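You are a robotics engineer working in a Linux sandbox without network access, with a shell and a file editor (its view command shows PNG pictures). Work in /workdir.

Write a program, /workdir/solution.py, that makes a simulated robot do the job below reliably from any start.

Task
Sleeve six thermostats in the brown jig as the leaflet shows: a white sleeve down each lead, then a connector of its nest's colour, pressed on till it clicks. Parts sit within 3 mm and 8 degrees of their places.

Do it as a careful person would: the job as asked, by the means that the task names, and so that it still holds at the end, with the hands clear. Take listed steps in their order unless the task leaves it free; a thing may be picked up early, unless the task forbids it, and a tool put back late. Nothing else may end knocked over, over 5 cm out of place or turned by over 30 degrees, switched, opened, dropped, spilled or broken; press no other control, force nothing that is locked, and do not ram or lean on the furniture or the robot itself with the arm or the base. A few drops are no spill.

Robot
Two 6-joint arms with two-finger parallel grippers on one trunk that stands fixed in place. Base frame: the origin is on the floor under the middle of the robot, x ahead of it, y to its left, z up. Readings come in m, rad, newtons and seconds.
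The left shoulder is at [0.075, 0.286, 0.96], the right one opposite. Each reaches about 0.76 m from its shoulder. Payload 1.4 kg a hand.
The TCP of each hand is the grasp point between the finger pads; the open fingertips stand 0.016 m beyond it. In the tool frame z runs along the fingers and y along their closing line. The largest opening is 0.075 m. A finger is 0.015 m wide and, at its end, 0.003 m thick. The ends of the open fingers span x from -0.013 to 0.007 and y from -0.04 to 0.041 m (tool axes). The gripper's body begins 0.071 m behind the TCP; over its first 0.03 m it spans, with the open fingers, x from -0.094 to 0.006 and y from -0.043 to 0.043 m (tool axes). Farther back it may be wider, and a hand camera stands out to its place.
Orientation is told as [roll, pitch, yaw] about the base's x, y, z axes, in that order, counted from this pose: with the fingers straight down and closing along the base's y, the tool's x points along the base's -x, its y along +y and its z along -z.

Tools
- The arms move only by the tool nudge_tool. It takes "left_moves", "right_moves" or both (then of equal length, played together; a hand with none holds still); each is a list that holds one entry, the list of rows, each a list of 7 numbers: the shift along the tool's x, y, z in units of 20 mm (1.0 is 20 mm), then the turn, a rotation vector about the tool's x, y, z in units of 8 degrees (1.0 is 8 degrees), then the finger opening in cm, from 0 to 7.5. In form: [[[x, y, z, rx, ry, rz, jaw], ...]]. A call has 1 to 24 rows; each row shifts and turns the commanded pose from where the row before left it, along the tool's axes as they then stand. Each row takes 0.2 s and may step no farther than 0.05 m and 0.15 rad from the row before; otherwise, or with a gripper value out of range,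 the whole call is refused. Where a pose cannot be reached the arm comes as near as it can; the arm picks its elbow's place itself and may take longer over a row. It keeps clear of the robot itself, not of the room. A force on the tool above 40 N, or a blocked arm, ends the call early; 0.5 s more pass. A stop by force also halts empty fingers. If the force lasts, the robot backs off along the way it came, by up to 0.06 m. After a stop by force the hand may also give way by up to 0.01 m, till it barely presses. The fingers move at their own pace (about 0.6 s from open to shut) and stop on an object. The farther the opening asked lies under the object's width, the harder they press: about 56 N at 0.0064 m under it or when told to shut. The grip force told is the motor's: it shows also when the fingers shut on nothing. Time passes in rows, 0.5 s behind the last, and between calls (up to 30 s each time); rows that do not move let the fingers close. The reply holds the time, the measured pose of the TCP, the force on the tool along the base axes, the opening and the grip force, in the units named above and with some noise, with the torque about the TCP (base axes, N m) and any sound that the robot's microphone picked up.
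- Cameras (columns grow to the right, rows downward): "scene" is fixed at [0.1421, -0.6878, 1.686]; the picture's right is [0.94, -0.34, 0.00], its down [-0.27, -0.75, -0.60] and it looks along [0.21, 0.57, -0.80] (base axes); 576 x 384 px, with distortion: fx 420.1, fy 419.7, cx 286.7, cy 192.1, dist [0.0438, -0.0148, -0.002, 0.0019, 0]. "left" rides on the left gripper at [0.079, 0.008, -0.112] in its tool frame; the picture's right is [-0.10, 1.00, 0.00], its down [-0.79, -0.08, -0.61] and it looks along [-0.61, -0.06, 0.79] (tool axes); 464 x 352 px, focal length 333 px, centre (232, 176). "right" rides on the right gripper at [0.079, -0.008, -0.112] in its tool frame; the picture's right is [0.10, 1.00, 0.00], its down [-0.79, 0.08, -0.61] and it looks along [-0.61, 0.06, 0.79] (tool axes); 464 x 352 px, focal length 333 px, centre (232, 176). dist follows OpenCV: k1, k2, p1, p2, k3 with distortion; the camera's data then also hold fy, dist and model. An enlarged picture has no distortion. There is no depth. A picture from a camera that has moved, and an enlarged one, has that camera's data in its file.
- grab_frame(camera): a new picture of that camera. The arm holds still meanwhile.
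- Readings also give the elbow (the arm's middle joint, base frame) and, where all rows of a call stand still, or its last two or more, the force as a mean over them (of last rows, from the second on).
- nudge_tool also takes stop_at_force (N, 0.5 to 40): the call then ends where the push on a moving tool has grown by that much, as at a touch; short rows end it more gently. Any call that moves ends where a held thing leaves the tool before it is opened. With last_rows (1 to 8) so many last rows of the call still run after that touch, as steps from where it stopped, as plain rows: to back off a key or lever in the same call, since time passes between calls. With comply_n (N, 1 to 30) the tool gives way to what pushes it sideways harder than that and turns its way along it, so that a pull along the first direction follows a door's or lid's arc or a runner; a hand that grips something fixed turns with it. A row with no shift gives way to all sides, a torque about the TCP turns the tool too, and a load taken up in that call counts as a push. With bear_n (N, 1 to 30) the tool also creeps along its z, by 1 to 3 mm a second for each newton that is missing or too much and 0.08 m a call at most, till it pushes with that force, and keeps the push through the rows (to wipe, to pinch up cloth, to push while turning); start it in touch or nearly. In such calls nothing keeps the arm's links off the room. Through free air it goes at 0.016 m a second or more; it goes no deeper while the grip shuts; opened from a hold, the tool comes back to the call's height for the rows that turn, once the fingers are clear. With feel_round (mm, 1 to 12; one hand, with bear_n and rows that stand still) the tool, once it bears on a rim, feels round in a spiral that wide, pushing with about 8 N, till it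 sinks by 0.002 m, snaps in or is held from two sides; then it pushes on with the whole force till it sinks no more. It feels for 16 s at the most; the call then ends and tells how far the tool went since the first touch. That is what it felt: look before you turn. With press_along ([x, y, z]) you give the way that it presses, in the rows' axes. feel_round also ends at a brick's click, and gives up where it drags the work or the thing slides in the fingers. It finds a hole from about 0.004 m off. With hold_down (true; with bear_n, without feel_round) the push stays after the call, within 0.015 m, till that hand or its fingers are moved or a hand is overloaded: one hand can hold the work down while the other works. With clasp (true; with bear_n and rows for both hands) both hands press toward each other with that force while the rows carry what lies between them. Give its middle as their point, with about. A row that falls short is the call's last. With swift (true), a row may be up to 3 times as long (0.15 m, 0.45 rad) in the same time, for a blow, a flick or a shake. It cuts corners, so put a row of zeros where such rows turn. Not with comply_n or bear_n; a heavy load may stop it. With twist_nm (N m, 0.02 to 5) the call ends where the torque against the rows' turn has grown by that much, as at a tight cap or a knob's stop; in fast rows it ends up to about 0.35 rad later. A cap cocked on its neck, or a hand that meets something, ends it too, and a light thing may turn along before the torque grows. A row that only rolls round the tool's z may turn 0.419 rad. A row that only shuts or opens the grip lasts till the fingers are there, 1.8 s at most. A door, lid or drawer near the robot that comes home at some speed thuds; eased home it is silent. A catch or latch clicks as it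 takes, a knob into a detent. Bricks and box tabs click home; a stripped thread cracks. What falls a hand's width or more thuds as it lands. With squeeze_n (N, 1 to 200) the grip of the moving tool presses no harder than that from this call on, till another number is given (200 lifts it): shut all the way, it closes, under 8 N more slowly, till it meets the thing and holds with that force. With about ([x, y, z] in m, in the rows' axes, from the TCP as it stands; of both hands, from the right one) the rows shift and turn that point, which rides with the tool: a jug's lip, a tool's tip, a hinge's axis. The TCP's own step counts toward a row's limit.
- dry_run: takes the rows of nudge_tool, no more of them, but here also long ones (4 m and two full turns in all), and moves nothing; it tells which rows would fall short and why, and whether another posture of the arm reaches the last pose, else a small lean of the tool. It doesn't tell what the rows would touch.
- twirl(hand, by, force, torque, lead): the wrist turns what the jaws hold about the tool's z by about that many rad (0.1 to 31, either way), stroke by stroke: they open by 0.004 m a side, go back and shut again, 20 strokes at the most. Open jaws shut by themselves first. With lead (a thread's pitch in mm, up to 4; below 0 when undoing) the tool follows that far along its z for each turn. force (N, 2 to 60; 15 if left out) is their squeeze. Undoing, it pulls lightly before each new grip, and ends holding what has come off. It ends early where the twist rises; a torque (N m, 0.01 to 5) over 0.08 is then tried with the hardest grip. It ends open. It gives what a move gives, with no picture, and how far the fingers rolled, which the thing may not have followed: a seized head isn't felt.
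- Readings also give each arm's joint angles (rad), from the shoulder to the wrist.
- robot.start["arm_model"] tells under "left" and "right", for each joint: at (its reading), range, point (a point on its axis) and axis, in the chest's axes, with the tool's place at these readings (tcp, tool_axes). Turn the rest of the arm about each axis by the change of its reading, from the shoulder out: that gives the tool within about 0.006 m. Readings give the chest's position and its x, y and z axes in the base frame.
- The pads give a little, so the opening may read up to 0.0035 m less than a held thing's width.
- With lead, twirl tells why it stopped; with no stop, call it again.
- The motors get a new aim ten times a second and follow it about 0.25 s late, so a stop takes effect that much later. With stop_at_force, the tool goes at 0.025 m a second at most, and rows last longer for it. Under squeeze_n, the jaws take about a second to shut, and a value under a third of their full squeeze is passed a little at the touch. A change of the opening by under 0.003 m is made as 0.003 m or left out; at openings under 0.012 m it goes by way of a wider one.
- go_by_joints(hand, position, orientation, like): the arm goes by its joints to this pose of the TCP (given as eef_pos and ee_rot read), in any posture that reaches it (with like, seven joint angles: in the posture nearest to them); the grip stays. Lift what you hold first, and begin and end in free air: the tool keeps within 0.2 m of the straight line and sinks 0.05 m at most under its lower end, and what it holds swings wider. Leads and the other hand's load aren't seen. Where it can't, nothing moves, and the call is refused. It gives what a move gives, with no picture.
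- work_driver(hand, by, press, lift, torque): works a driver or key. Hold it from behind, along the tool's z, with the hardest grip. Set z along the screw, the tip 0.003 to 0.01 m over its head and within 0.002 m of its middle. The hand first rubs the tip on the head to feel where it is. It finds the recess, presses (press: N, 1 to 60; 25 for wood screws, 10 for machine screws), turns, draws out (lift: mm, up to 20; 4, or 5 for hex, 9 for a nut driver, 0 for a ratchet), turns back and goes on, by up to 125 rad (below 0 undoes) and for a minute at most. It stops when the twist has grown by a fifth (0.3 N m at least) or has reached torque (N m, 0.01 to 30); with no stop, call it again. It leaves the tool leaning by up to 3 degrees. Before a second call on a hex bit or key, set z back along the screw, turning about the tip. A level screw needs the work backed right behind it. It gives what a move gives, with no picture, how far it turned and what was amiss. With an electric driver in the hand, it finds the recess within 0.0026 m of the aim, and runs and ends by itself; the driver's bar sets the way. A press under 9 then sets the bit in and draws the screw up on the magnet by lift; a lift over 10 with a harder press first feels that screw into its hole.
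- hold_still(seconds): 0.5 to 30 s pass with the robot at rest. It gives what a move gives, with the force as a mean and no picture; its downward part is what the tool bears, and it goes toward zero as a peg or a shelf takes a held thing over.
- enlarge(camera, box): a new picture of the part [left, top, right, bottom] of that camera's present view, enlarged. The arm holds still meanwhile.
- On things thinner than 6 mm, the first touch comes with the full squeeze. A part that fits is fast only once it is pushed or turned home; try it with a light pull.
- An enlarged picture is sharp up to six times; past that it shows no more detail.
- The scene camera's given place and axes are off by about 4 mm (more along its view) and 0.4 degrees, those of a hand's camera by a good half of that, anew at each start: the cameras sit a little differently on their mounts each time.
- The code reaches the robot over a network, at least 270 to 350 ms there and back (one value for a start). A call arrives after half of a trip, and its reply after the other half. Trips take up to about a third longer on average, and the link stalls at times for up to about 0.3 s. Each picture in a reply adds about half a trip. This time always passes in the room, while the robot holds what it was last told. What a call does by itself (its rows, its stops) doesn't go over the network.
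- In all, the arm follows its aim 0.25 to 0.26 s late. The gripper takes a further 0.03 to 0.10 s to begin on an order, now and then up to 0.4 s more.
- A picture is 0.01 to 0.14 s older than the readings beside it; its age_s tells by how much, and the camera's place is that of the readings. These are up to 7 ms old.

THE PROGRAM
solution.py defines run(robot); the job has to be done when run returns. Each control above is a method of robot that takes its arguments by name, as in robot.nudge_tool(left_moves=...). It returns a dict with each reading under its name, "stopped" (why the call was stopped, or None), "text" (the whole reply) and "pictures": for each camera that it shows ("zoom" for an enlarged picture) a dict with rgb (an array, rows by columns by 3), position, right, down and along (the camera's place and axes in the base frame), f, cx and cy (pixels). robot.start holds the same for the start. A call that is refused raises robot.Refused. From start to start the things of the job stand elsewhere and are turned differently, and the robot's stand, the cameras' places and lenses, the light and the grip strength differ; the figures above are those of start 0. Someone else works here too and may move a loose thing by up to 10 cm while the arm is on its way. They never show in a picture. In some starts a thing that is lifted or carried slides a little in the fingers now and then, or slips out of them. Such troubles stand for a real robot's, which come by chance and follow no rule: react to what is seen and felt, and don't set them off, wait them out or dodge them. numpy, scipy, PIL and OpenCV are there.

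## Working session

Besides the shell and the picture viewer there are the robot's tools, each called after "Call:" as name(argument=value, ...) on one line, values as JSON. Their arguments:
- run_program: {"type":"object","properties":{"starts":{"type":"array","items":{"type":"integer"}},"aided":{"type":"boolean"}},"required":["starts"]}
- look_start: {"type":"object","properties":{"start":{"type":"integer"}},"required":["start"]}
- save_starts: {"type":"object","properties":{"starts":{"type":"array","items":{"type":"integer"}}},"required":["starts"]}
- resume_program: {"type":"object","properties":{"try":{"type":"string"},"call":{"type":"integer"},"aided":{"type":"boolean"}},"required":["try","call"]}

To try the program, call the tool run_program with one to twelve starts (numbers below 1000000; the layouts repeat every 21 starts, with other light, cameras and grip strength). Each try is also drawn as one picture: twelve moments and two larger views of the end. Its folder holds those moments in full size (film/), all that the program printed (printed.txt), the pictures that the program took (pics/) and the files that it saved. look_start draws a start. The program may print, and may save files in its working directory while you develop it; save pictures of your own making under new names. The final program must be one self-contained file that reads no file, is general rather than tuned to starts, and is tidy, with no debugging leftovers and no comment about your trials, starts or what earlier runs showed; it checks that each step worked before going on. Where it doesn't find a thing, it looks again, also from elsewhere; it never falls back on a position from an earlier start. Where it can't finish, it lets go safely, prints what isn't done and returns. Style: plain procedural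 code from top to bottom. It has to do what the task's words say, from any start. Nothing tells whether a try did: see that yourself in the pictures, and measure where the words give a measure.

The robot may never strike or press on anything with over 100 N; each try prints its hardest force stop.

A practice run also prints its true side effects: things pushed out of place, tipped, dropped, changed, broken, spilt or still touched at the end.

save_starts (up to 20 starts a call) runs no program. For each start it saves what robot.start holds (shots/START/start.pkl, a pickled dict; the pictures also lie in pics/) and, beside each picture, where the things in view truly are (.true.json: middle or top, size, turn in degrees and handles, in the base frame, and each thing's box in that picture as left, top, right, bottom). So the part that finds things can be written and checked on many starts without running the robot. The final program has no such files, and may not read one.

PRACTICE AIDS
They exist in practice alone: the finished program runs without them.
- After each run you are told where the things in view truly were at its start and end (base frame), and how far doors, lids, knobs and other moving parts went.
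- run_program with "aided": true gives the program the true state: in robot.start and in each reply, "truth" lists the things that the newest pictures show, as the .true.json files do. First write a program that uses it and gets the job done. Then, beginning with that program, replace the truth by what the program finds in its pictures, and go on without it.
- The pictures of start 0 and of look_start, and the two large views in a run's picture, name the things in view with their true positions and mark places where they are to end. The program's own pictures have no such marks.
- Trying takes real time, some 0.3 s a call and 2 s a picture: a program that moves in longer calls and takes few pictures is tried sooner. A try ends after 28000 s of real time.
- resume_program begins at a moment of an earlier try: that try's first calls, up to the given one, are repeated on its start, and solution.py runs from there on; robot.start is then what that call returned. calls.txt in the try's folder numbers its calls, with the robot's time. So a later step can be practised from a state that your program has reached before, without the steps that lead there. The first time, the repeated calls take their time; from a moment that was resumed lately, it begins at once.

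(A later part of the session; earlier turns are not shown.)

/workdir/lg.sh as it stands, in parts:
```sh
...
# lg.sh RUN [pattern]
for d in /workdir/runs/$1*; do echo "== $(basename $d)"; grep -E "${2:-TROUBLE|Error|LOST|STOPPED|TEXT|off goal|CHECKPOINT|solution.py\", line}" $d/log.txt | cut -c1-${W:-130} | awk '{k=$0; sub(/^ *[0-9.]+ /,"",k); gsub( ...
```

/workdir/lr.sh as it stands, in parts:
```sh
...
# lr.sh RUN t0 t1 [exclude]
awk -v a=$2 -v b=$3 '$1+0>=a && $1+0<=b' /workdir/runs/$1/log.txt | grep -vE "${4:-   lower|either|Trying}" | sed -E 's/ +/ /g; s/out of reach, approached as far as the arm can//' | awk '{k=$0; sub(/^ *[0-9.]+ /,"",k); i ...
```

Call:
run_program(starts=[0,3,5,7,10,11,12,14])

```text
start 0: the program ran to its end; ended at 2217 s after 1328 calls; force stops 0; side effects: none; picture: runs/030_start0/film.png
truly, at the start (base frame, m): stiff-lead thermostat middle [0.552, -0.102, 0.787], turned 48.0 degrees; short sleeve middle [0.537, -0.213, 0.777], turned -90.0 degrees; stiff-lead thermostat middle [0.636, 0.177, 0.787], turned -151.0 degrees; short sleeve middle [0.537, -0.255, 0.777], turned -90.0 degrees; stiff-lead thermostat middle [0.387, -0.083, 0.787], turned -96.0 degrees; short sleeve middle [0.537, -0.297, 0.777], turned -90.0 degrees; stiff-lead thermostat middle [0.323, 0.098, 0.787], turned -108.0 degrees; short sleeve middle [0.581, -0.213, 0.777], turned -90.0 degrees; stiff-lead thermostat middle [0.283, 0.157, 0.787], turned 101.0 degrees; short sleeve middle [0.581, -0.255, 0.777], turned -90.0 degrees; stiff-lead thermostat middle [0.387, 0.212, 0.787], turned 1.0 degrees; short sleeve middle [0.581, -0.297, 0.777], turned -90.0 degrees; red connector middle [0.637, -0.335, 0.745], turned 13.0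 degrees; blue connector middle [0.629, -0.055, 0.745], turned 39.0 degrees; yellow connector middle [0.362, 0.027, 0.745], turned 59.0 degrees; blue connector middle [0.556, -0.348, 0.745], turned -8.0 degrees
truly, at the end (base frame, m): stiff-lead thermostat middle [0.485, -0.072, 0.796], turned -91.0 degrees; short sleeve middle [0.485, -0.072, 0.791], turned 10.0 degrees; stiff-lead thermostat middle [0.485, -0.024, 0.796], turned -90.0 degrees; short sleeve middle [0.485, -0.12, 0.791], turned -35.0 degrees; stiff-lead thermostat middle [0.484, 0.024, 0.796], turned -90.0 degrees; short sleeve middle [0.484, 0.071, 0.791], turned -81.0 degrees; stiff-lead thermostat middle [0.484, 0.12, 0.796], turned -90.0 degrees; short sleeve middle [0.485, -0.024, 0.791], turned -45.0 degrees; stiff-lead thermostat middle [0.485, -0.12, 0.796], turned -90.0 degrees; short sleeve middle [0.484, 0.024, 0.791], turned -49.0 degrees; stiff-lead thermostat middle [0.484, 0.072, 0.796], turned -90.0 degrees; short sleeve middle [0.484, 0.12, 0.791], turned -52.0 degrees; red connector middle [0.485, -0.072, 0.845], turned 173.0 degrees; blue connector middle [0.484, 0.072, 0.845], turned -180.0 degrees; yellow connector middle [0.484, 0.024, 0.845], turned 112.0 degrees; blue connector middle [0.485, -0.024, 0.846], turned -64.0 degrees
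cpu 144 nests [3, 3, 3, 3, 3, 3] good 18 troubles 6 lost 0 amiss 1 clock 2216 aside 5

start 3: the program ran to its end; ended at 2494 s after 1466 calls; force stops 0; side effects: none; picture: runs/030_start3/film.png
truly, at the start (base frame, m): stiff-lead thermostat middle [0.55, 0.295, 0.787], turned 150.0 degrees; short sleeve middle [0.537, -0.113, 0.777], turned -90.0 degrees; stiff-lead thermostat middle [0.375, 0.14, 0.787], turned -159.0 degrees; stiff-lead thermostat middle [0.561, 0.237, 0.787], turned 31.0 degrees; stiff-lead thermostat middle [0.405, 0.194, 0.787], turned -95.0 degrees; short sleeve middle [0.581, -0.113, 0.777], turned -90.0 degrees; stiff-lead thermostat middle [0.413, 0.02, 0.787], turned -118.0 degrees; short sleeve middle [0.581, -0.155, 0.777], turned -90.0 degrees; stiff-lead thermostat middle [0.448, 0.414, 0.787], turned 118.0 degrees; short sleeve middle [0.581, -0.197, 0.777], turned -90.0 degrees; red connector middle [0.362, 0.094, 0.745], turned 142.0 degrees; blue connector middle [0.586, 0.06, 0.745], turned -37.0 degrees; yellow connector middle [0.632, 0.036, 0.745], turned 108.0 degrees; blue connector middle [0.635, -0.135, 0.745], turned 176.0 degrees; red connector middle [0.383, -0.247, 0.745], turned -37.0 degrees; yellow connector middle [0.469, 0.149, 0.758], turned 122.0 degrees
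truly, at the end (base frame, m): stiff-lead thermostat middle [0.485, 0.075, 0.796], turned -90.0 degrees; short sleeve middle [0.485, -0.02, 0.791], turned -11.0 degrees; stiff-lead thermostat middle [0.484, 0.028, 0.796], turned -90.0 degrees; short sleeve middle [0.484, 0.028, 0.791], turned -36.0 degrees; stiff-lead thermostat middle [0.484, -0.02, 0.796], turned -90.0 degrees; short sleeve middle [0.486, 0.124, 0.791], turned -59.0 degrees; stiff-lead thermostat middle [0.485, 0.221, 0.796], turned -90.0 degrees; short sleeve middle [0.485, 0.22, 0.791], turned -112.0 degrees; stiff-lead thermostat middle [0.485, 0.124, 0.796], turned -89.0 degrees; short sleeve middle [0.485, 0.075, 0.791], turned -48.0 degrees; stiff-lead thermostat middle [0.485, 0.172, 0.796], turned -90.0 degrees; short sleeve middle [0.485, 0.172, 0.791], turned -50.0 degrees; red connector middle [0.485, 0.22, 0.845], turned -173.0 degrees; blue connector middle [0.484, 0.172, 0.845], turned 99.0 degrees; yellow connector middle [0.485, -0.02, 0.845], turned 116.0 degrees; blue connector middle [0.485, 0.076, 0.845], turned 162.0 degrees
cpu 148 nests [3, 3, 3, 3, 3, 3] good 18 troubles 18 lost 1 amiss 0 clock 2494 aside 6

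start 5: the program ran to its end; ended at 2527 s after 1463 calls; force stops 0; side effects: none; picture: runs/030_start5/film.png
truly, at the start (base frame, m): stiff-lead thermostat middle [0.478, 0.196, 0.787], turned 160.0 degrees; short sleeve middle [0.537, -0.313, 0.777], turned -90.0 degrees; stiff-lead thermostat middle [0.632, 0.037, 0.787], turned 178.0 degrees; short sleeve middle [0.537, -0.355, 0.777], turned -90.0 degrees; stiff-lead thermostat middle [0.585, 0.182, 0.787], turned 124.0 degrees; short sleeve middle [0.537, -0.397, 0.777], turned -90.0 degrees; stiff-lead thermostat middle [0.432, -0.044, 0.787], turned -168.0 degrees; short sleeve middle [0.581, -0.313, 0.777], turned -90.0 degrees; stiff-lead thermostat middle [0.692, 0.234, 0.787], turned -1.0 degrees; short sleeve middle [0.581, -0.355, 0.777], turned -90.0 degrees; stiff-lead thermostat middle [0.402, 0.019, 0.787], turned -120.0 degrees; short sleeve middle [0.581, -0.397, 0.777], turned -90.0 degrees; red connector middle [0.486, -0.074, 0.753], turned -153.0 degrees; blue connector middle [0.369, -0.328, 0.745], turned 162.0 degrees; yellow connector middle [0.508, -0.117, 0.759], turned 48.0 degrees; blue connector middle [0.503, -0.274, 0.745], turned 178.0 degrees
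truly, at the end (base frame, m): stiff-lead thermostat middle [0.486, -0.124, 0.796], turned -90.0 degrees; short sleeve middle [0.486, -0.124, 0.791], turned -126.0 degrees; stiff-lead thermostat middle [0.486, -0.075, 0.796], turned -90.0 degrees; short sleeve middle [0.485, -0.171, 0.791], turned -75.0 degrees; stiff-lead thermostat middle [0.486, -0.219, 0.796], turned -90.0 degrees; short sleeve middle [0.485, -0.22, 0.791], turned -89.0 degrees; stiff-lead thermostat middle [0.484, 0.021, 0.796], turned -90.0 degrees; short sleeve middle [0.582, -0.066, 0.743], turned -96.0 degrees; stiff-lead thermostat middle [0.485, -0.172, 0.796], turned -90.0 degrees; short sleeve middle [0.486, -0.075, 0.791], turned -132.0 degrees; stiff-lead thermostat middle [0.484, -0.028, 0.796], turned -90.0 degrees; short sleeve middle [0.484, 0.02, 0.791], turned -59.0 degrees; red connector middle [0.485, -0.172, 0.845], turned 164.0 degrees; blue connector middle [0.375, -0.212, 0.744], turned 14.0 degrees; yellow connector middle [0.486, -0.219, 0.846], turned 144.0 degrees; blue connector middle [0.485, -0.124, 0.845], turned 134.0 degrees
cpu 186 nests [3, 1, 3, 3, 3, 3] good 16 troubles 17 lost 0 amiss 0 clock 2526 aside 7

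start 7: the program ran to its end; ended at 2695 s after 1572 calls; force stops 2, the hardest at 42 N; side effects: none; picture: runs/030_start7/film.png
truly, at the start (base frame, m): stiff-lead thermostat middle [0.29, -0.164, 0.787], turned 11.0 degrees; short sleeve middle [0.264, -0.495, 0.777], turned -135.0 degrees; stiff-lead thermostat middle [0.537, -0.147, 0.787], turned 94.0 degrees; short sleeve middle [0.235, -0.525, 0.777], turned -135.0 degrees; stiff-lead thermostat middle [0.456, -0.055, 0.787], turned 6.0 degrees; short sleeve middle [0.205, -0.554, 0.777], turned -135.0 degrees; stiff-lead thermostat middle [0.583, -0.271, 0.787], turned 112.0 degrees; short sleeve middle [0.296, -0.526, 0.777], turned -135.0 degrees; stiff-lead thermostat middle [0.64, -0.006, 0.787], turned 114.0 degrees; short sleeve middle [0.266, -0.556, 0.777], turned -135.0 degrees; stiff-lead thermostat middle [0.516, 0.013, 0.787], turned 106.0 degrees; short sleeve middle [0.236, -0.585, 0.777], turned -135.0 degrees; red connector middle [0.434, -0.234, 0.759], turned -176.0 degrees; blue connector middle [0.19, -0.577, 0.745], turned -44.0 degrees; yellow connector middle [0.389, -0.37, 0.745], turned -105.0 degrees; blue connector middle [0.219, -0.298, 0.745], turned 141.0 degrees
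truly, at the end (base frame, m): stiff-lead thermostat middle [0.362, -0.325, 0.796], turned -135.0 degrees; short sleeve middle [0.429, -0.257, 0.791], turned -105.0 degrees; stiff-lead thermostat middle [0.462, -0.223, 0.796], turned -135.0 degrees; short sleeve middle [0.462, -0.222, 0.791], turned -125.0 degrees; stiff-lead thermostat middle [0.327, -0.358, 0.796], turned -135.0 degrees; short sleeve middle [0.247, -0.567, 0.762], turned 70.0 degrees; stiff-lead thermostat middle [0.266, -0.241, 0.747], turned 124.0 degrees; short sleeve middle [0.262, -0.244, 0.747], turned -62.0 degrees; stiff-lead thermostat middle [0.293, -0.393, 0.796], turned -135.0 degrees; short sleeve middle [0.362, -0.325, 0.791], turned -153.0 degrees; stiff-lead thermostat middle [0.429, -0.257, 0.796], turned -135.0 degrees; short sleeve middle [0.327, -0.358, 0.791], turned 42.0 degrees; red connector middle [0.462, -0.223, 0.845], turned 127.0 degrees; yellow connector middle [0.306, -0.214, 0.745], turned 128.0 degrees; blue connector middle [0.429, -0.257, 0.845], turned 157.0 degrees; red connector middle [0.327, -0.358, 0.845], turned 116.0 degrees
cpu 214 nests [3, 3, 0, 2, 3, 1] good 12 troubles 31 lost 0 amiss 4 clock 2695 aside 7

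start 10: the program ran to its end; ended at 2456 s after 1422 calls; force stops 0; side effects: none; picture: runs/030_start10/film.png
truly, at the start (base frame, m): stiff-lead thermostat middle [0.6, 0.101, 0.787], turned 14.0 degrees; stiff-lead thermostat middle [0.375, 0.089, 0.787], turned 25.0 degrees; stiff-lead thermostat middle [0.638, 0.157, 0.787], turned 66.0 degrees; stiff-lead thermostat middle [0.498, 0.419, 0.787], turned 83.0 degrees; stiff-lead thermostat middle [0.547, 0.161, 0.787], turned 85.0 degrees; stiff-lead thermostat middle [0.54, 0.349, 0.787], turned 155.0 degrees; red connector middle [0.413, -0.034, 0.745], turned -118.0 degrees; blue connector middle [0.369, 0.15, 0.745], turned 59.0 degrees; yellow connector middle [0.432, -0.076, 0.745], turned -24.0 degrees; blue connector middle [0.395, -0.197, 0.745], turned -126.0 degrees; red connector middle [0.595, -0.06, 0.745], turned -151.0 degrees; yellow connector middle [0.519, -0.048, 0.745], turned 73.0 degrees; ceramic spacer middle [0.455, 0.516, 0.767], turned -90.0 degrees; red stop ring middle [0.503, 0.516, 0.766], turned -90.0 degrees; ceramic spacer middle [0.455, 0.56, 0.767], turned -90.0 degrees; adjusting spindle middle [0.551, 0.516, 0.768], turned -90.0 degrees
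truly, at the end (base frame, m): stiff-lead thermostat middle [0.484, 0.17, 0.796], turned -90.0 degrees; short sleeve middle [0.486, -0.023, 0.791], turned 0.0 degrees; stiff-lead thermostat middle [0.485, 0.122, 0.796], turned -90.0 degrees; short sleeve middle [0.484, 0.027, 0.791], turned -38.0 degrees; stiff-lead thermostat middle [0.486, -0.022, 0.796], turned -90.0 degrees; stiff-lead thermostat middle [0.485, -0.071, 0.796], turned -90.0 degrees; short sleeve middle [0.485, -0.071, 0.791], turned -31.0 degrees; stiff-lead thermostat middle [0.484, 0.027, 0.796], turned -90.0 degrees; short sleeve middle [0.485, 0.073, 0.791], turned -59.0 degrees; stiff-lead thermostat middle [0.486, 0.073, 0.796], turned -90.0 degrees; yellow connector middle [0.695, 0.061, 0.744], turned 70.0 degrees; blue connector middle [0.485, 0.026, 0.845], turned 151.0 degrees; red connector middle [0.485, -0.023, 0.845], turned 173.0 degrees; yellow connector middle [0.485, 0.073, 0.846], turned 118.0 degrees; ceramic spacer middle [0.455, 0.516, 0.767], turned -90.0 degrees; ceramic spacer middle [0.455, 0.56, 0.767], turned -90.0 degrees
cpu 173 nests [3, 3, 3, 3, 3, 2] good 17 troubles 9 lost 1 amiss 2 clock 2456 aside 3

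start 11: the program ran to its end; ended at 2206 s after 1283 calls; force stops 0; side effects: none; picture: runs/030_start11/film.png
truly, at the start (base frame, m): stiff-lead thermostat middle [0.397, -0.465, 0.787], turned 124.0 degrees; short sleeve middle [0.229, -0.53, 0.777], turned -135.0 degrees; stiff-lead thermostat middle [0.497, -0.154, 0.787], turned -165.0 degrees; short sleeve middle [0.199, -0.56, 0.777], turned -135.0 degrees; stiff-lead thermostat middle [0.417, -0.057, 0.787], turned 78.0 degrees; short sleeve middle [0.17, -0.59, 0.777], turned -135.0 degrees; stiff-lead thermostat middle [0.368, -0.085, 0.787], turned -158.0 degrees; short sleeve middle [0.26, -0.561, 0.777], turned -135.0 degrees; stiff-lead thermostat middle [0.307, -0.177, 0.787], turned 161.0 degrees; short sleeve middle [0.231, -0.591, 0.777], turned -135.0 degrees; stiff-lead thermostat middle [0.41, -0.147, 0.787], turned -100.0 degrees; short sleeve middle [0.201, -0.621, 0.777], turned -135.0 degrees; red connector middle [0.356, -0.574, 0.745], turned 93.0 degrees; blue connector middle [0.359, -0.226, 0.745], turned 129.0 degrees; yellow connector middle [0.226, -0.351, 0.745], turned 57.0 degrees; blue connector middle [0.382, -0.515, 0.745], turned -89.0 degrees
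truly, at the end (base frame, m): stiff-lead thermostat middle [0.326, -0.359, 0.796], turned -135.0 degrees; short sleeve middle [0.428, -0.258, 0.791], turned -135.0 degrees; stiff-lead thermostat middle [0.36, -0.325, 0.796], turned -135.0 degrees; short sleeve middle [0.326, -0.359, 0.791], turned -170.0 degrees; stiff-lead thermostat middle [0.292, -0.395, 0.796], turned -135.0 degrees; short sleeve middle [0.292, -0.395, 0.791], turned -79.0 degrees; stiff-lead thermostat middle [0.394, -0.292, 0.796], turned -135.0 degrees; short sleeve middle [0.36, -0.325, 0.791], turned -140.0 degrees; stiff-lead thermostat middle [0.258, -0.428, 0.796], turned -135.0 degrees; short sleeve middle [0.394, -0.291, 0.791], turned -127.0 degrees; stiff-lead thermostat middle [0.429, -0.258, 0.796], turned -135.0 degrees; short sleeve middle [0.257, -0.428, 0.791], turned -98.0 degrees; red connector middle [0.428, -0.258, 0.845], turned 125.0 degrees; blue connector middle [0.394, -0.292, 0.845], turned 134.0 degrees; yellow connector middle [0.36, -0.325, 0.845], turned -141.0 degrees; blue connector middle [0.326, -0.359, 0.845], turned 120.0 degrees
cpu 143 nests [3, 3, 3, 3, 3, 3] good 18 troubles 17 lost 0 amiss 0 clock 2206 aside 6

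start 12: the program ran to its end; ended at 2500 s after 1460 calls; force stops 0; side effects: none; picture: runs/030_start12/film.png
truly, at the start (base frame, m): stiff-lead thermostat middle [0.307, 0.108, 0.787], turned -115.0 degrees; short sleeve middle [0.537, -0.163, 0.777], turned -90.0 degrees; stiff-lead thermostat middle [0.408, 0.174, 0.787], turned 16.0 degrees; short sleeve middle [0.537, -0.205, 0.777], turned -90.0 degrees; stiff-lead thermostat middle [0.571, 0.04, 0.787], turned 90.0 degrees; stiff-lead thermostat middle [0.637, 0.113, 0.787], turned 116.0 degrees; short sleeve middle [0.581, -0.163, 0.777], turned -90.0 degrees; stiff-lead thermostat middle [0.654, 0.402, 0.787], turned -85.0 degrees; short sleeve middle [0.581, -0.205, 0.777], turned -90.0 degrees; stiff-lead thermostat middle [0.532, 0.327, 0.787], turned 8.0 degrees; short sleeve middle [0.581, -0.247, 0.777], turned -90.0 degrees; red connector middle [0.58, -0.13, 0.745], turned -127.0 degrees; blue connector middle [0.468, -0.074, 0.758], turned -25.0 degrees; yellow connector middle [0.582, -0.304, 0.745], turned -152.0 degrees; blue connector middle [0.582, -0.051, 0.745], turned 49.0 degrees; red connector middle [0.46, 0.04, 0.759], turned 154.0 degrees
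truly, at the end (base frame, m): stiff-lead thermostat middle [0.485, -0.07, 0.796], turned -90.0 degrees; short sleeve middle [0.484, -0.023, 0.791], turned -8.0 degrees; stiff-lead thermostat middle [0.485, 0.026, 0.796], turned -90.0 degrees; short sleeve middle [0.485, 0.026, 0.791], turned -79.0 degrees; stiff-lead thermostat middle [0.485, 0.17, 0.796], turned -90.0 degrees; short sleeve middle [0.485, 0.121, 0.791], turned -60.0 degrees; stiff-lead thermostat middle [0.485, -0.023, 0.796], turned -90.0 degrees; short sleeve middle [0.485, -0.069, 0.791], turned -20.0 degrees; stiff-lead thermostat middle [0.485, 0.122, 0.796], turned -90.0 degrees; short sleeve middle [0.484, 0.074, 0.791], turned -60.0 degrees; stiff-lead thermostat middle [0.484, 0.075, 0.796], turned -90.0 degrees; short sleeve middle [0.485, 0.17, 0.791], turned -52.0 degrees; red connector middle [0.485, -0.022, 0.845], turned 98.0 degrees; blue connector middle [0.485, 0.122, 0.845], turned -170.0 degrees; yellow connector middle [0.484, 0.074, 0.845], turned 179.0 degrees; blue connector middle [0.485, 0.026, 0.845], turned 54.0 degrees
cpu 155 nests [3, 3, 3, 3, 3, 3] good 18 troubles 7 lost 0 amiss 2 clock 2500 aside 8

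start 14: the program ran to its end; ended at 2428 s after 1431 calls; force stops 0; side effects: none; picture: runs/030_start14/film.png
truly, at the start (base frame, m): stiff-lead thermostat middle [0.578, -0.1, 0.787], turned -34.0 degrees; short sleeve middle [0.537, -0.263, 0.777], turned -90.0 degrees; stiff-lead thermostat middle [0.615, -0.008, 0.787], turned 172.0 degrees; short sleeve middle [0.537, -0.305, 0.777], turned -90.0 degrees; stiff-lead thermostat middle [0.35, 0.064, 0.787], turned -9.0 degrees; short sleeve middle [0.537, -0.347, 0.777], turned -90.0 degrees; stiff-lead thermostat middle [0.633, 0.115, 0.787], turned 166.0 degrees; short sleeve middle [0.581, -0.263, 0.777], turned -90.0 degrees; stiff-lead thermostat middle [0.395, 0.249, 0.787], turned 60.0 degrees; short sleeve middle [0.581, -0.305, 0.777], turned -90.0 degrees; stiff-lead thermostat middle [0.543, 0.173, 0.787], turned 176.0 degrees; short sleeve middle [0.581, -0.347, 0.777], turned -90.0 degrees; red connector middle [0.441, -0.235, 0.745], turned 178.0 degrees; blue connector middle [0.642, -0.111, 0.745], turned -59.0 degrees; yellow connector middle [0.624, -0.134, 0.745], turned -3.0 degrees; blue connector middle [0.535, -0.029, 0.745], turned 57.0 degrees
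truly, at the end (base frame, m): stiff-lead thermostat middle [0.485, -0.027, 0.796], turned -90.0 degrees; short sleeve middle [0.484, -0.122, 0.791], turned -68.0 degrees; stiff-lead thermostat middle [0.485, -0.074, 0.796], turned -89.0 degrees; short sleeve middle [0.485, -0.073, 0.791], turned -50.0 degrees; stiff-lead thermostat middle [0.485, 0.07, 0.796], turned -90.0 degrees; short sleeve middle [0.485, 0.022, 0.791], turned -30.0 degrees; stiff-lead thermostat middle [0.486, -0.171, 0.796], turned -90.0 degrees; short sleeve middle [0.485, -0.17, 0.791], turned -5.0 degrees; stiff-lead thermostat middle [0.484, -0.122, 0.796], turned -90.0 degrees; short sleeve middle [0.486, -0.026, 0.791], turned -29.0 degrees; stiff-lead thermostat middle [0.485, 0.022, 0.796], turned -90.0 degrees; short sleeve middle [0.485, 0.07, 0.791], turned -30.0 degrees; red connector middle [0.485, 0.07, 0.845], turned 147.0 degrees; blue connector middle [0.484, 0.023, 0.846], turned 91.0 degrees; yellow connector middle [0.485, -0.026, 0.845], turned 141.0 degrees; blue connector middle [0.548, -0.066, 0.744], turned -13.0 degrees
cpu 172 nests [3, 3, 3, 2, 3, 3] good 17 troubles 13 lost 0 amiss 0 clock 2428 aside 5
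```

```bash
cd /workdir && cat runs/030*/log.txt | grep -E "TROUBLE|STOPPED|LOST|AMISS|TEXT" | grep -v "heard: snap" | sed -E 's/^ *[0-9.]+ +//; s/[-0-9.]+//g; s/out of reach, approached as far as the arm can//' | cut -c1-140 | sort | uniq -c | sort -rn | head -40
```

```text
    485 TEXT nudge_tool ['hardest press of base, trunk or arm so far:  N']
     63 TEXT nudge_tool ['the left forearm leant on something, up to  N', 'hardest press of base, trunk or arm so far:  N']
     30 TROUBLE in fit: the lead does not show
     11 TROUBLE: the connector could not be fitted
     11 TROUBLE: a connector is no longer where it was
     10 TROUBLE: the sleeve is not between the fingers
      8 TROUBLE in fit: the end of the sleeve does not show
      8 TEXT nudge_tool ['right hand : row  (row : joint  at its end ( is at the shoulder); short by  m and  rad)', 'hardest press of base, trunk or
      8 TEXT nudge_tool ["left hand : row  (row : the arm would meet the robot's body; short by  m and  rad)"]
      6 TROUBLE in fit: the left arm was stopped on its way
      6 TROUBLE in fit: no second camera can see the lead
      6 TEXT nudge_tool ["left hand : row  (row : the arm would meet the robot's body; short by  m and  rad)", 'the left forearm leant on something,
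      6 STOPPED left stopped in row  (left hand): the arm was blocked (forearm on the robot's body); the commanded pose is now the measured one [   
      5 TROUBLE: the sleeve could not be fitted
      5 TROUBLE: the fingers did not close on the connector
      5 AMISS connector  [npFalse_, npFalse_, npFalse_]
      4 TROUBLE: the connector is not between the fingers
      3 TROUBLE in fit: the sleeve did not go onto the lead
      3 TROUBLE in fit: no free way for the right arm
      2 TROUBLE: a thermostat is no longer where it was
      2 TROUBLE in fit: the thermostat in the hand could not be made out
      2 TROUBLE in fit: the thermostat did not go into its nest
      2 TROUBLE in fit: the left arm did not get to its goal
      2 TROUBLE in fit: the connector did not go onto the lead
      2 TEXT hold_still ['hardest press of base, trunk or arm so far:  N']
      2 STOPPED right stopped in row  (right hand): the force on the tool passed its limit at  N (the readings are from after the stop); the command
      2 AMISS connector  [None, None, None]
      1 TROUBLE: the thermostat could not be fitted
      1 TROUBLE: the fingers came down on top of the connector
      1 TROUBLE: a part slipped out of the right hand
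      1 TROUBLE: a part slipped out of the left hand
      1 TROUBLE in fit: the end of the connector does not show
      1 TROUBLE in fit: a part slipped out of the right hand
      1 TEXT nudge_tool ['the left forearm leant on something, up to  N', 'hardest press of base, trunk or arm so far:  N', 'stopped in row  (right 
      1 TEXT nudge_tool ['the left forearm leant on something, up to  N', 'hardest press of base, trunk or arm so far:  N', "stopped in row  (left h
      1 TEXT nudge_tool ['stopped in row  (left hand): the held thing left the tool; the commanded pose is now the measured one']
      1 TEXT nudge_tool ['right hand : row  (row : joint  at its end ( is at the shoulder); short by  m and  rad)']
      1 TEXT nudge_tool ['heard: thud', 'stopped in row  (right hand): the held thing left the tool; the commanded pose is now the measured one']
      1 TEXT nudge_tool ['hardest press of base, trunk or arm so far:  N', 'stopped in row  (right hand): the force on the tool passed its limit at 
      1 TEXT nudge_tool ["left hand : row  (row : the arm can't take that pose from this posture; short by  m and  rad)", 'hardest press of base, tr
```

```bash
cd /workdir && wc -l src/* && cat lg.sh lr.sh && ls runs | tail -20
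```

```text
    38 src/00_head.py
    57 src/10_geom.py
    68 src/20_kin.py
   121 src/25_room.py
   235 src/30_move.py
   178 src/40_see.py
   169 src/50_bench.py
   221 src/60_parts.py
   257 src/62_survey.py
   358 src/65_plan.py
   202 src/70_handle.py
   307 src/75_fit.py
    94 src/80_start.py
   198 src/90_job.py
  2503 total
#!/bin/bash
# lg.sh RUN [pattern]
for d in /workdir/runs/$1*; do echo "== $(basename $d)"; grep -E "${2:-TROUBLE|Error|LOST|STOPPED|TEXT|off goal|CHECKPOINT|solution.py\", line}" $d/log.txt | cut -c1-${W:-130} | awk '{k=$0; sub(/^ *[0-9.]+ /,"",k); gsub(/[-0-9.]+/,"",k); if(k!=p)print; p=k}' | head -${N:-25}; done
#!/bin/bash
# lr.sh RUN t0 t1 [exclude]
awk -v a=$2 -v b=$3 '$1+0>=a && $1+0<=b' /workdir/runs/$1/log.txt | grep -vE "${4:-   lower|either|Trying}" | sed -E 's/ +/ /g; s/out of reach, approached as far as the arm can//' | awk '{k=$0; sub(/^ *[0-9.]+ /,"",k); if(k!=p)print; p=k}' | cut -c1-${W:-130} | head -${N:-40}
025_start6
026_start0
026_start5
026_start6
027_start0
027_start6
028_start0
028_start1
028_start12
028_start5
028_start6
029_start6
030_start0
030_start10
030_start11
030_start12
030_start14
030_start3
030_start5
030_start7
```

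```bash
cd /workdir && cat src/00_head* src/10_geom* src/20_kin* src/25_room*
```

```text
"""Sleeve six thermostats in the brown jig.

The thermostats go into the nests, then a sleeve down each lead, then a connector of the
nest's colour onto each lead. Lengths are in metres. Places are told in a frame that is
tied to the jig as the scene camera sees it; the arms' readings are corrected to that frame.
"""
import pickle, time, traceback #dbg
import cv2
import numpy as np
from scipy import ndimage
from scipy.spatial.transform import Rotation

MM = 0.001
DEG = np.pi / 180
UP = np.array([0.0, 0.0, 1.0])
TOOL_DOWN = np.diag([-1.0, 1.0, -1.0])
SIDES = ("right", "left")
COLOURS = ("red", "yellow", "blue")
KINDS = ("thermostat", "sleeve", "connector")

TABLE = 0.74
JIG_TOP = TABLE + 14 * MM
NEST_FLOOR = TABLE + 9 * MM
HOLDER_TOP = TABLE + 20 * MM
HOLE_DEPTH = 16 * MM
NEST_Y = (2.5 - np.arange(6)) * 48 * MM
HOLDER_SLEEVES = np.array([(x, y, 0) for x in (22, 66) for y in (42, 0, -42)]) * MM
HOLDER_HOLES = np.array([(x, y, 0) for x in (-24, -66) for y in (42, 0, -42)]) * MM

# What is known of the room and of the two arms; filled in by run.
world = {}
arms = {}


class Trouble(Exception):
    """A step did not work out and may be tried anew."""
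def log(*a): #dbg
    print("%6.1f" % world.get("clock", 0), *[np.round(x, 2) if isinstance(x, (float, np.ndarray)) else x for x in a], flush=True) #dbg


# ---------------------------------------------------------------- geometry

def norm(v):
    return np.linalg.norm(v, axis=-1)


def unit(v):
    return v / np.maximum(norm(v), 1e-12)[..., None]


def dot(a, b):
    return np.sum(a * b, axis=-1)


def flat(v):
    return v * np.array([1.0, 1.0, 0.0])


def turn(vector):
    return Rotation.from_rotvec(vector).as_matrix()


def turn_of(matrix):
    return Rotation.from_matrix(matrix).as_rotvec()


def yawed(angle):
    return turn(np.multiply.outer(angle, UP))


def heading(v):
    return np.arctan2(v[..., 1], v[..., 0])


def wrap(angle):
    return (angle + np.pi) % (2 * np.pi) - np.pi


def tool_axes(yaw, pitch):
    """Tool axes with the fingers leaning by pitch from straight down toward the heading yaw."""
    return yawed(yaw) @ turn(np.multiply.outer(pitch, [0.0, -1.0, 0.0])) @ TOOL_DOWN


def placed(frame, points):
    """Points of a frame (origin, axes) in the coordinates that the frame is told in."""
    return frame[0] + np.asarray(points) @ frame[1].T


def local(frame, points):
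    return (np.asarray(points) - frame[0]) @ frame[1]


def jacobian(function, x, step=1e-5):
    value = function(x)
    return value, np.stack([(function(x + e) - value) / step for e in np.eye(len(x)) * step], -1)


# ---------------------------------------------------------------- kinematics

def new_arm(side, start):
    model = start["arm_model"][side]
    moving = [0, 1, 3, 4, 5, 6]
    chest = np.array(start["chest position"])
    points = np.array(model["point"])[moving] + chest
    axes = unit(np.array(model["axis"])[moving])
    tcp = np.array(model["tcp"]) + chest
    frame = Rotation.from_matrix(np.array(model["tool_axes"]).T).as_matrix()
    wrist = points[4] + axes[4] * dot(points[5] - points[4], axes[4])
    arm = dict(side=side, base=flat(points[0]) + UP * points[1][2], wrist=frame.T @ (wrist - tcp),
               links=(norm(flat(points[1] - points[0])), norm(points[2] - points[1]),
                      norm(points[3] - points[2]), norm(wrist - points[3])),
               jaw=0.075, load=None, errors=np.zeros(len(ERROR_SPREAD)), sightings=[], slack=0.0, parked=0, parking=False,
               shift=np.zeros(3), white=np.ones(3))
    across = np.cross(UP, unit(flat(wrist - arm["base"])))
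    senses = np.sign(dot(axes, np.array([UP, across, across, across, np.cross(wrist - points[3], across), frame[:, 2]])))
    limits = (np.array(model["range"])[moving] - np.array(model["at"])[moving][:, None]) * senses[:, None]
    arm["limits"] = np.sort(limits + posture(arm, tcp, frame)[0][:, None], axis=1)
    camera = start["pictures"][side]
    lens = frame.T @ np.stack([camera["right"], camera["down"], camera["along"]], 1)
    arm["mount"] = (local((tcp, frame), camera["position"]), Rotation.from_matrix(lens).as_matrix())
    return arm


def posture(arm, p, axes):
    """Joint angles for tool poses, how far each is beyond the arm's length, and where the joints lie."""
    reach, upper, fore, link = arm["links"]
    wrist = p + axes @ arm["wrist"]
    out = unit(flat(wrist - arm["base"]))
    across = np.cross(UP, out)
    z = axes[..., 2]
    ahead = unit(z - dot(z, across)[..., None] * across)
    knuckle = wrist - link * ahead
    shoulder = arm["base"] + reach * out
    u, v = dot(knuckle - shoulder, out), (knuckle - shoulder)[..., 2]
    bend = np.arccos(np.clip((u * u + v * v - upper ** 2 - fore ** 2) / (2 * upper * fore), -1, 1))
    lift = np.arctan2(u, v) - np.arctan2(fore * np.sin(bend), upper + fore * np.cos(bend))
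    pitch = np.arctan2(dot(ahead, out), ahead[..., 2]) % (2 * np.pi) - lift - bend
    pivot = np.cross(ahead, across)
    roll = np.arctan2(dot(np.cross(axes[..., 0], pivot), z), -dot(pivot, axes[..., 0]))
    angles = np.stack([heading(out), lift, bend, pitch, np.arcsin(np.clip(dot(z, across), -1, 1)), roll], -1)
    elbow = shoulder + upper * (np.sin(lift)[..., None] * out + np.cos(lift)[..., None] * UP)
    joints = dict(shoulder=shoulder, elbow=elbow, knuckle=knuckle, wrist=wrist, across=across, pivot=pivot)
    return angles, np.hypot(u, v) - upper - fore, joints


def pose_at(arm, angles):
    reach, upper, fore, link = arm["links"]
    swing, lift, bend, pitch, side, roll = angles
    out = np.array([np.cos(swing), np.sin(swing), 0.0])
    across = np.cross(UP, out)
    along = [np.sin(a) * out + np.cos(a) * UP for a in np.cumsum([lift, bend, pitch])]
    z = np.cos(side) * along[2] + np.sin(side) * across
    x = turn(z * roll) @ np.cross(across, along[2])
    axes = np.stack([x, np.cross(z, x), z], 1)
    wrist = arm["base"] + reach * out + upper * along[0] + fore * along[1] + link * along[2]
    return wrist - axes @ arm["wrist"], axes


def joint_room(arm, p, axes):
    """Angle that is left to the nearest joint stop; below zero out of reach."""
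    angles, beyond, _ = posture(arm, p, axes)
    room = np.minimum(angles - arm["limits"][:, 0], arm["limits"][:, 1] - angles).min(-1)
    return np.minimum(room, -beyond * 12)


# ---------------------------------------------------------------- keeping clear

# The robot itself keeps the links of one arm this much farther from the other arm than their size asks.
LINK_MARGIN = 0.03
PARKING_SWINGS = (0.9, 1.6)


def parked_pose(arm, swing):
    return pose_at(arm, [np.sign(arm["base"][1]) * swing, -0.5, 1.9, 1.2, 0, 0])


def finger_balls(opening):
    """Balls (x, y, z, radius) that fill the two fingers, in the tool's frame; ever more amply toward their roots."""
    balls = []
    for z, ample in ((14.5, 1), (11, 1), (6, 1.05), (0, 1.15), (-7, 1.3), (-15, 1.4), (-24, 1.45), (-34, 1.45), (-46, 1.45), (-60, 1.4)):
        thick = 2.7 + 0.23 * (16 - z)
        back = -6 - 1.1 * (16 - z) + 0.7 * thick
        for x in np.linspace(7 - thick / 2, back, int((7 - back) / max(thick, 4.5)) + 2):
            balls += [(x, s * (opening / MM + thick) / 2, z, ample * thick / 2) for s in (-1, 1)]
    return np.array(balls) * MM


def hand_balls(arm):
    balls = [(x, y, -86, 19) for x in (-8, -32, -56, -80) for y in (-32, -11, 11, 32)]
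    balls += [(-44, 0, z, 34) for z in (-115, -145, -175)]
    beside = arm["mount"][0][1] / MM
    balls += [(x, beside, -124, 9) for x in (0, 11, 22, 33, 44, 55, 66)] + [(85, beside, -121, 21)]
    return np.array(balls) * MM


def arm_balls(arm, p, axes):
    """Middles and radii of the balls that fill the hand and the links, for several poses."""
    hand = hand_balls(arm)
    joints = posture(arm, p, axes)[2]
    links = [joints["wrist"] + 0.05 * joints["pivot"], joints["wrist"]]
    links += [joints["knuckle"] + t * (joints["elbow"] - joints["knuckle"]) for t in (0, 0.25, 0.5, 0.75, 1)]
    links += [(joints["elbow"] + joints["shoulder"]) / 2]
    middles = np.concatenate([p[:, None] + hand[:, :3] @ axes.transpose(0, 2, 1), np.stack(links, 1)], 1)
    return middles, np.r_[hand[:, 3], np.array([50, 38, 48, 42, 42, 42, 55, 45]) * MM]


def box_gap(points, frame, low, high):
    inside = local(frame, points)
    out = np.maximum(np.array(low) - inside, inside - np.array(high))
    return norm(np.maximum(out, 0)) + np.minimum(out.max(-1), 0)


def rod_gap(points, a, b, radius):
    t = np.clip((points - a) @ (b - a) / max(dot(b - a, b - a), 1e-12), 0, 1)
    return norm(points - a - t[..., None] * (b - a)) - radius


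def room_gap(points, spare=()):
    """Distance from points to the bench and to what stands on it, but for the parts to be spared."""
    gap = points[..., 2] - TABLE
    for box in world["boxes"]:
        gap = np.minimum(gap, box_gap(points, *box))
    low = points[..., 2] < TABLE + 0.2
    some, least = points[low], gap[low]
    for part in world["parts"]:
        if not part.get("held") and not any(part is other for other in spare):
            if len(some) and norm(flat(some - part["frame"][0])).min() < 0.15:
                for rod in rods_of(part):
                    least = np.minimum(least, rod_gap(some, *rod))
    gap[low] = least
    return gap


def clearance(arm, p, axes, opening, spare=(), alone=False):
    """Free room round the fingers with their load, and round the rest of the arm, for several poses.

    With alone, the other arm is taken to be parked.
    """
    p, axes = np.reshape(p, (-1, 3)), np.reshape(axes, (-1, 3, 3))
    fingers = finger_balls(opening)
    if arm["load"] is not None:
        fingers = np.vstack([fingers, arm["load"]])
    tips = p[:, None] + fingers[:, :3] @ axes.transpose(0, 2, 1)
    middles, radii = arm_balls(arm, p, axes)
    near = (room_gap(tips, spare) - fingers[:, 3]).min(1)
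    far = (room_gap(middles, spare) - radii).min(1)
    own = rod_gap(middles[:, :-3], arm["base"] - 0.07 * UP, arm["base"], 0.05) - radii[:-3]
    shoulder, elbow = (posture(arm, p, axes)[2][name][:, None] for name in ("shoulder", "elbow"))
    for t in (0.3, 0.55, 0.8):
        hand = norm(middles[:, :-8] - shoulder - t * (elbow - shoulder)) - radii[:-8] - 0.04
        far = np.minimum(far, hand.min(1))
    far = np.minimum(far, own.min(1))
    other = other_arm(arm)
    if not alone:
        return near, np.minimum(far, arms_gap(arm, p, axes, opening, other, tool_pose(other)) - 0.01)
    close = norm(flat(p - other["base"])) < 0.45
    if close.any():
        gap = arms_gap(arm, p[close], axes[close], opening, other, parked_pose(other, PARKING_SWINGS[-1]))
        far[close] = np.minimum(far[close], gap - 0.02)
    return near, far


def arms_gap(arm, p, axes, opening, other, other_pose):
    def balls(which, at, turned, jaw):
        middles, radii = arm_balls(which, at, turned)
        fingers = np.array([(x, s * (jaw / MM / 2 + 6), z, r) for s in (-1, 1)
                            for x, z, r in ((0, 4, 14), (-14, -22, 24), (-12, -52, 22), (-46, -46, 24), (-80, -62, 20))]) * MM
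        tips = at[:, None] + fingers[:, :3] @ turned.transpose(0, 2, 1)
        radii[-6:] += LINK_MARGIN
        return np.concatenate([middles, tips], 1), np.r_[radii, fingers[:, 3]]

    mine, my_radii = balls(arm, np.reshape(p, (-1, 3)), np.reshape(axes, (-1, 3, 3)), opening)
    theirs, their_radii = balls(other, other_pose[0][None], other_pose[1][None], other["jaw"])
    return (norm(mine[:, :, None] - theirs[0]) - my_radii[:, None] - their_radii).min((1, 2))


def lowest_point(arm, p, axes):
    p, axes = np.reshape(p, (-1, 3)), np.reshape(axes, (-1, 3, 3))
    balls = np.vstack([finger_balls(arm["jaw"]), hand_balls(arm)] + [arm["load"]] * (arm["load"] is not None))
    return (p[:, None, 2] + axes[:, 2] @ balls[:, :3].T - balls[:, 3]).min(1)


def other_arm(arm):
    return arms["left" if arm["side"] == "right" else "right"]
```

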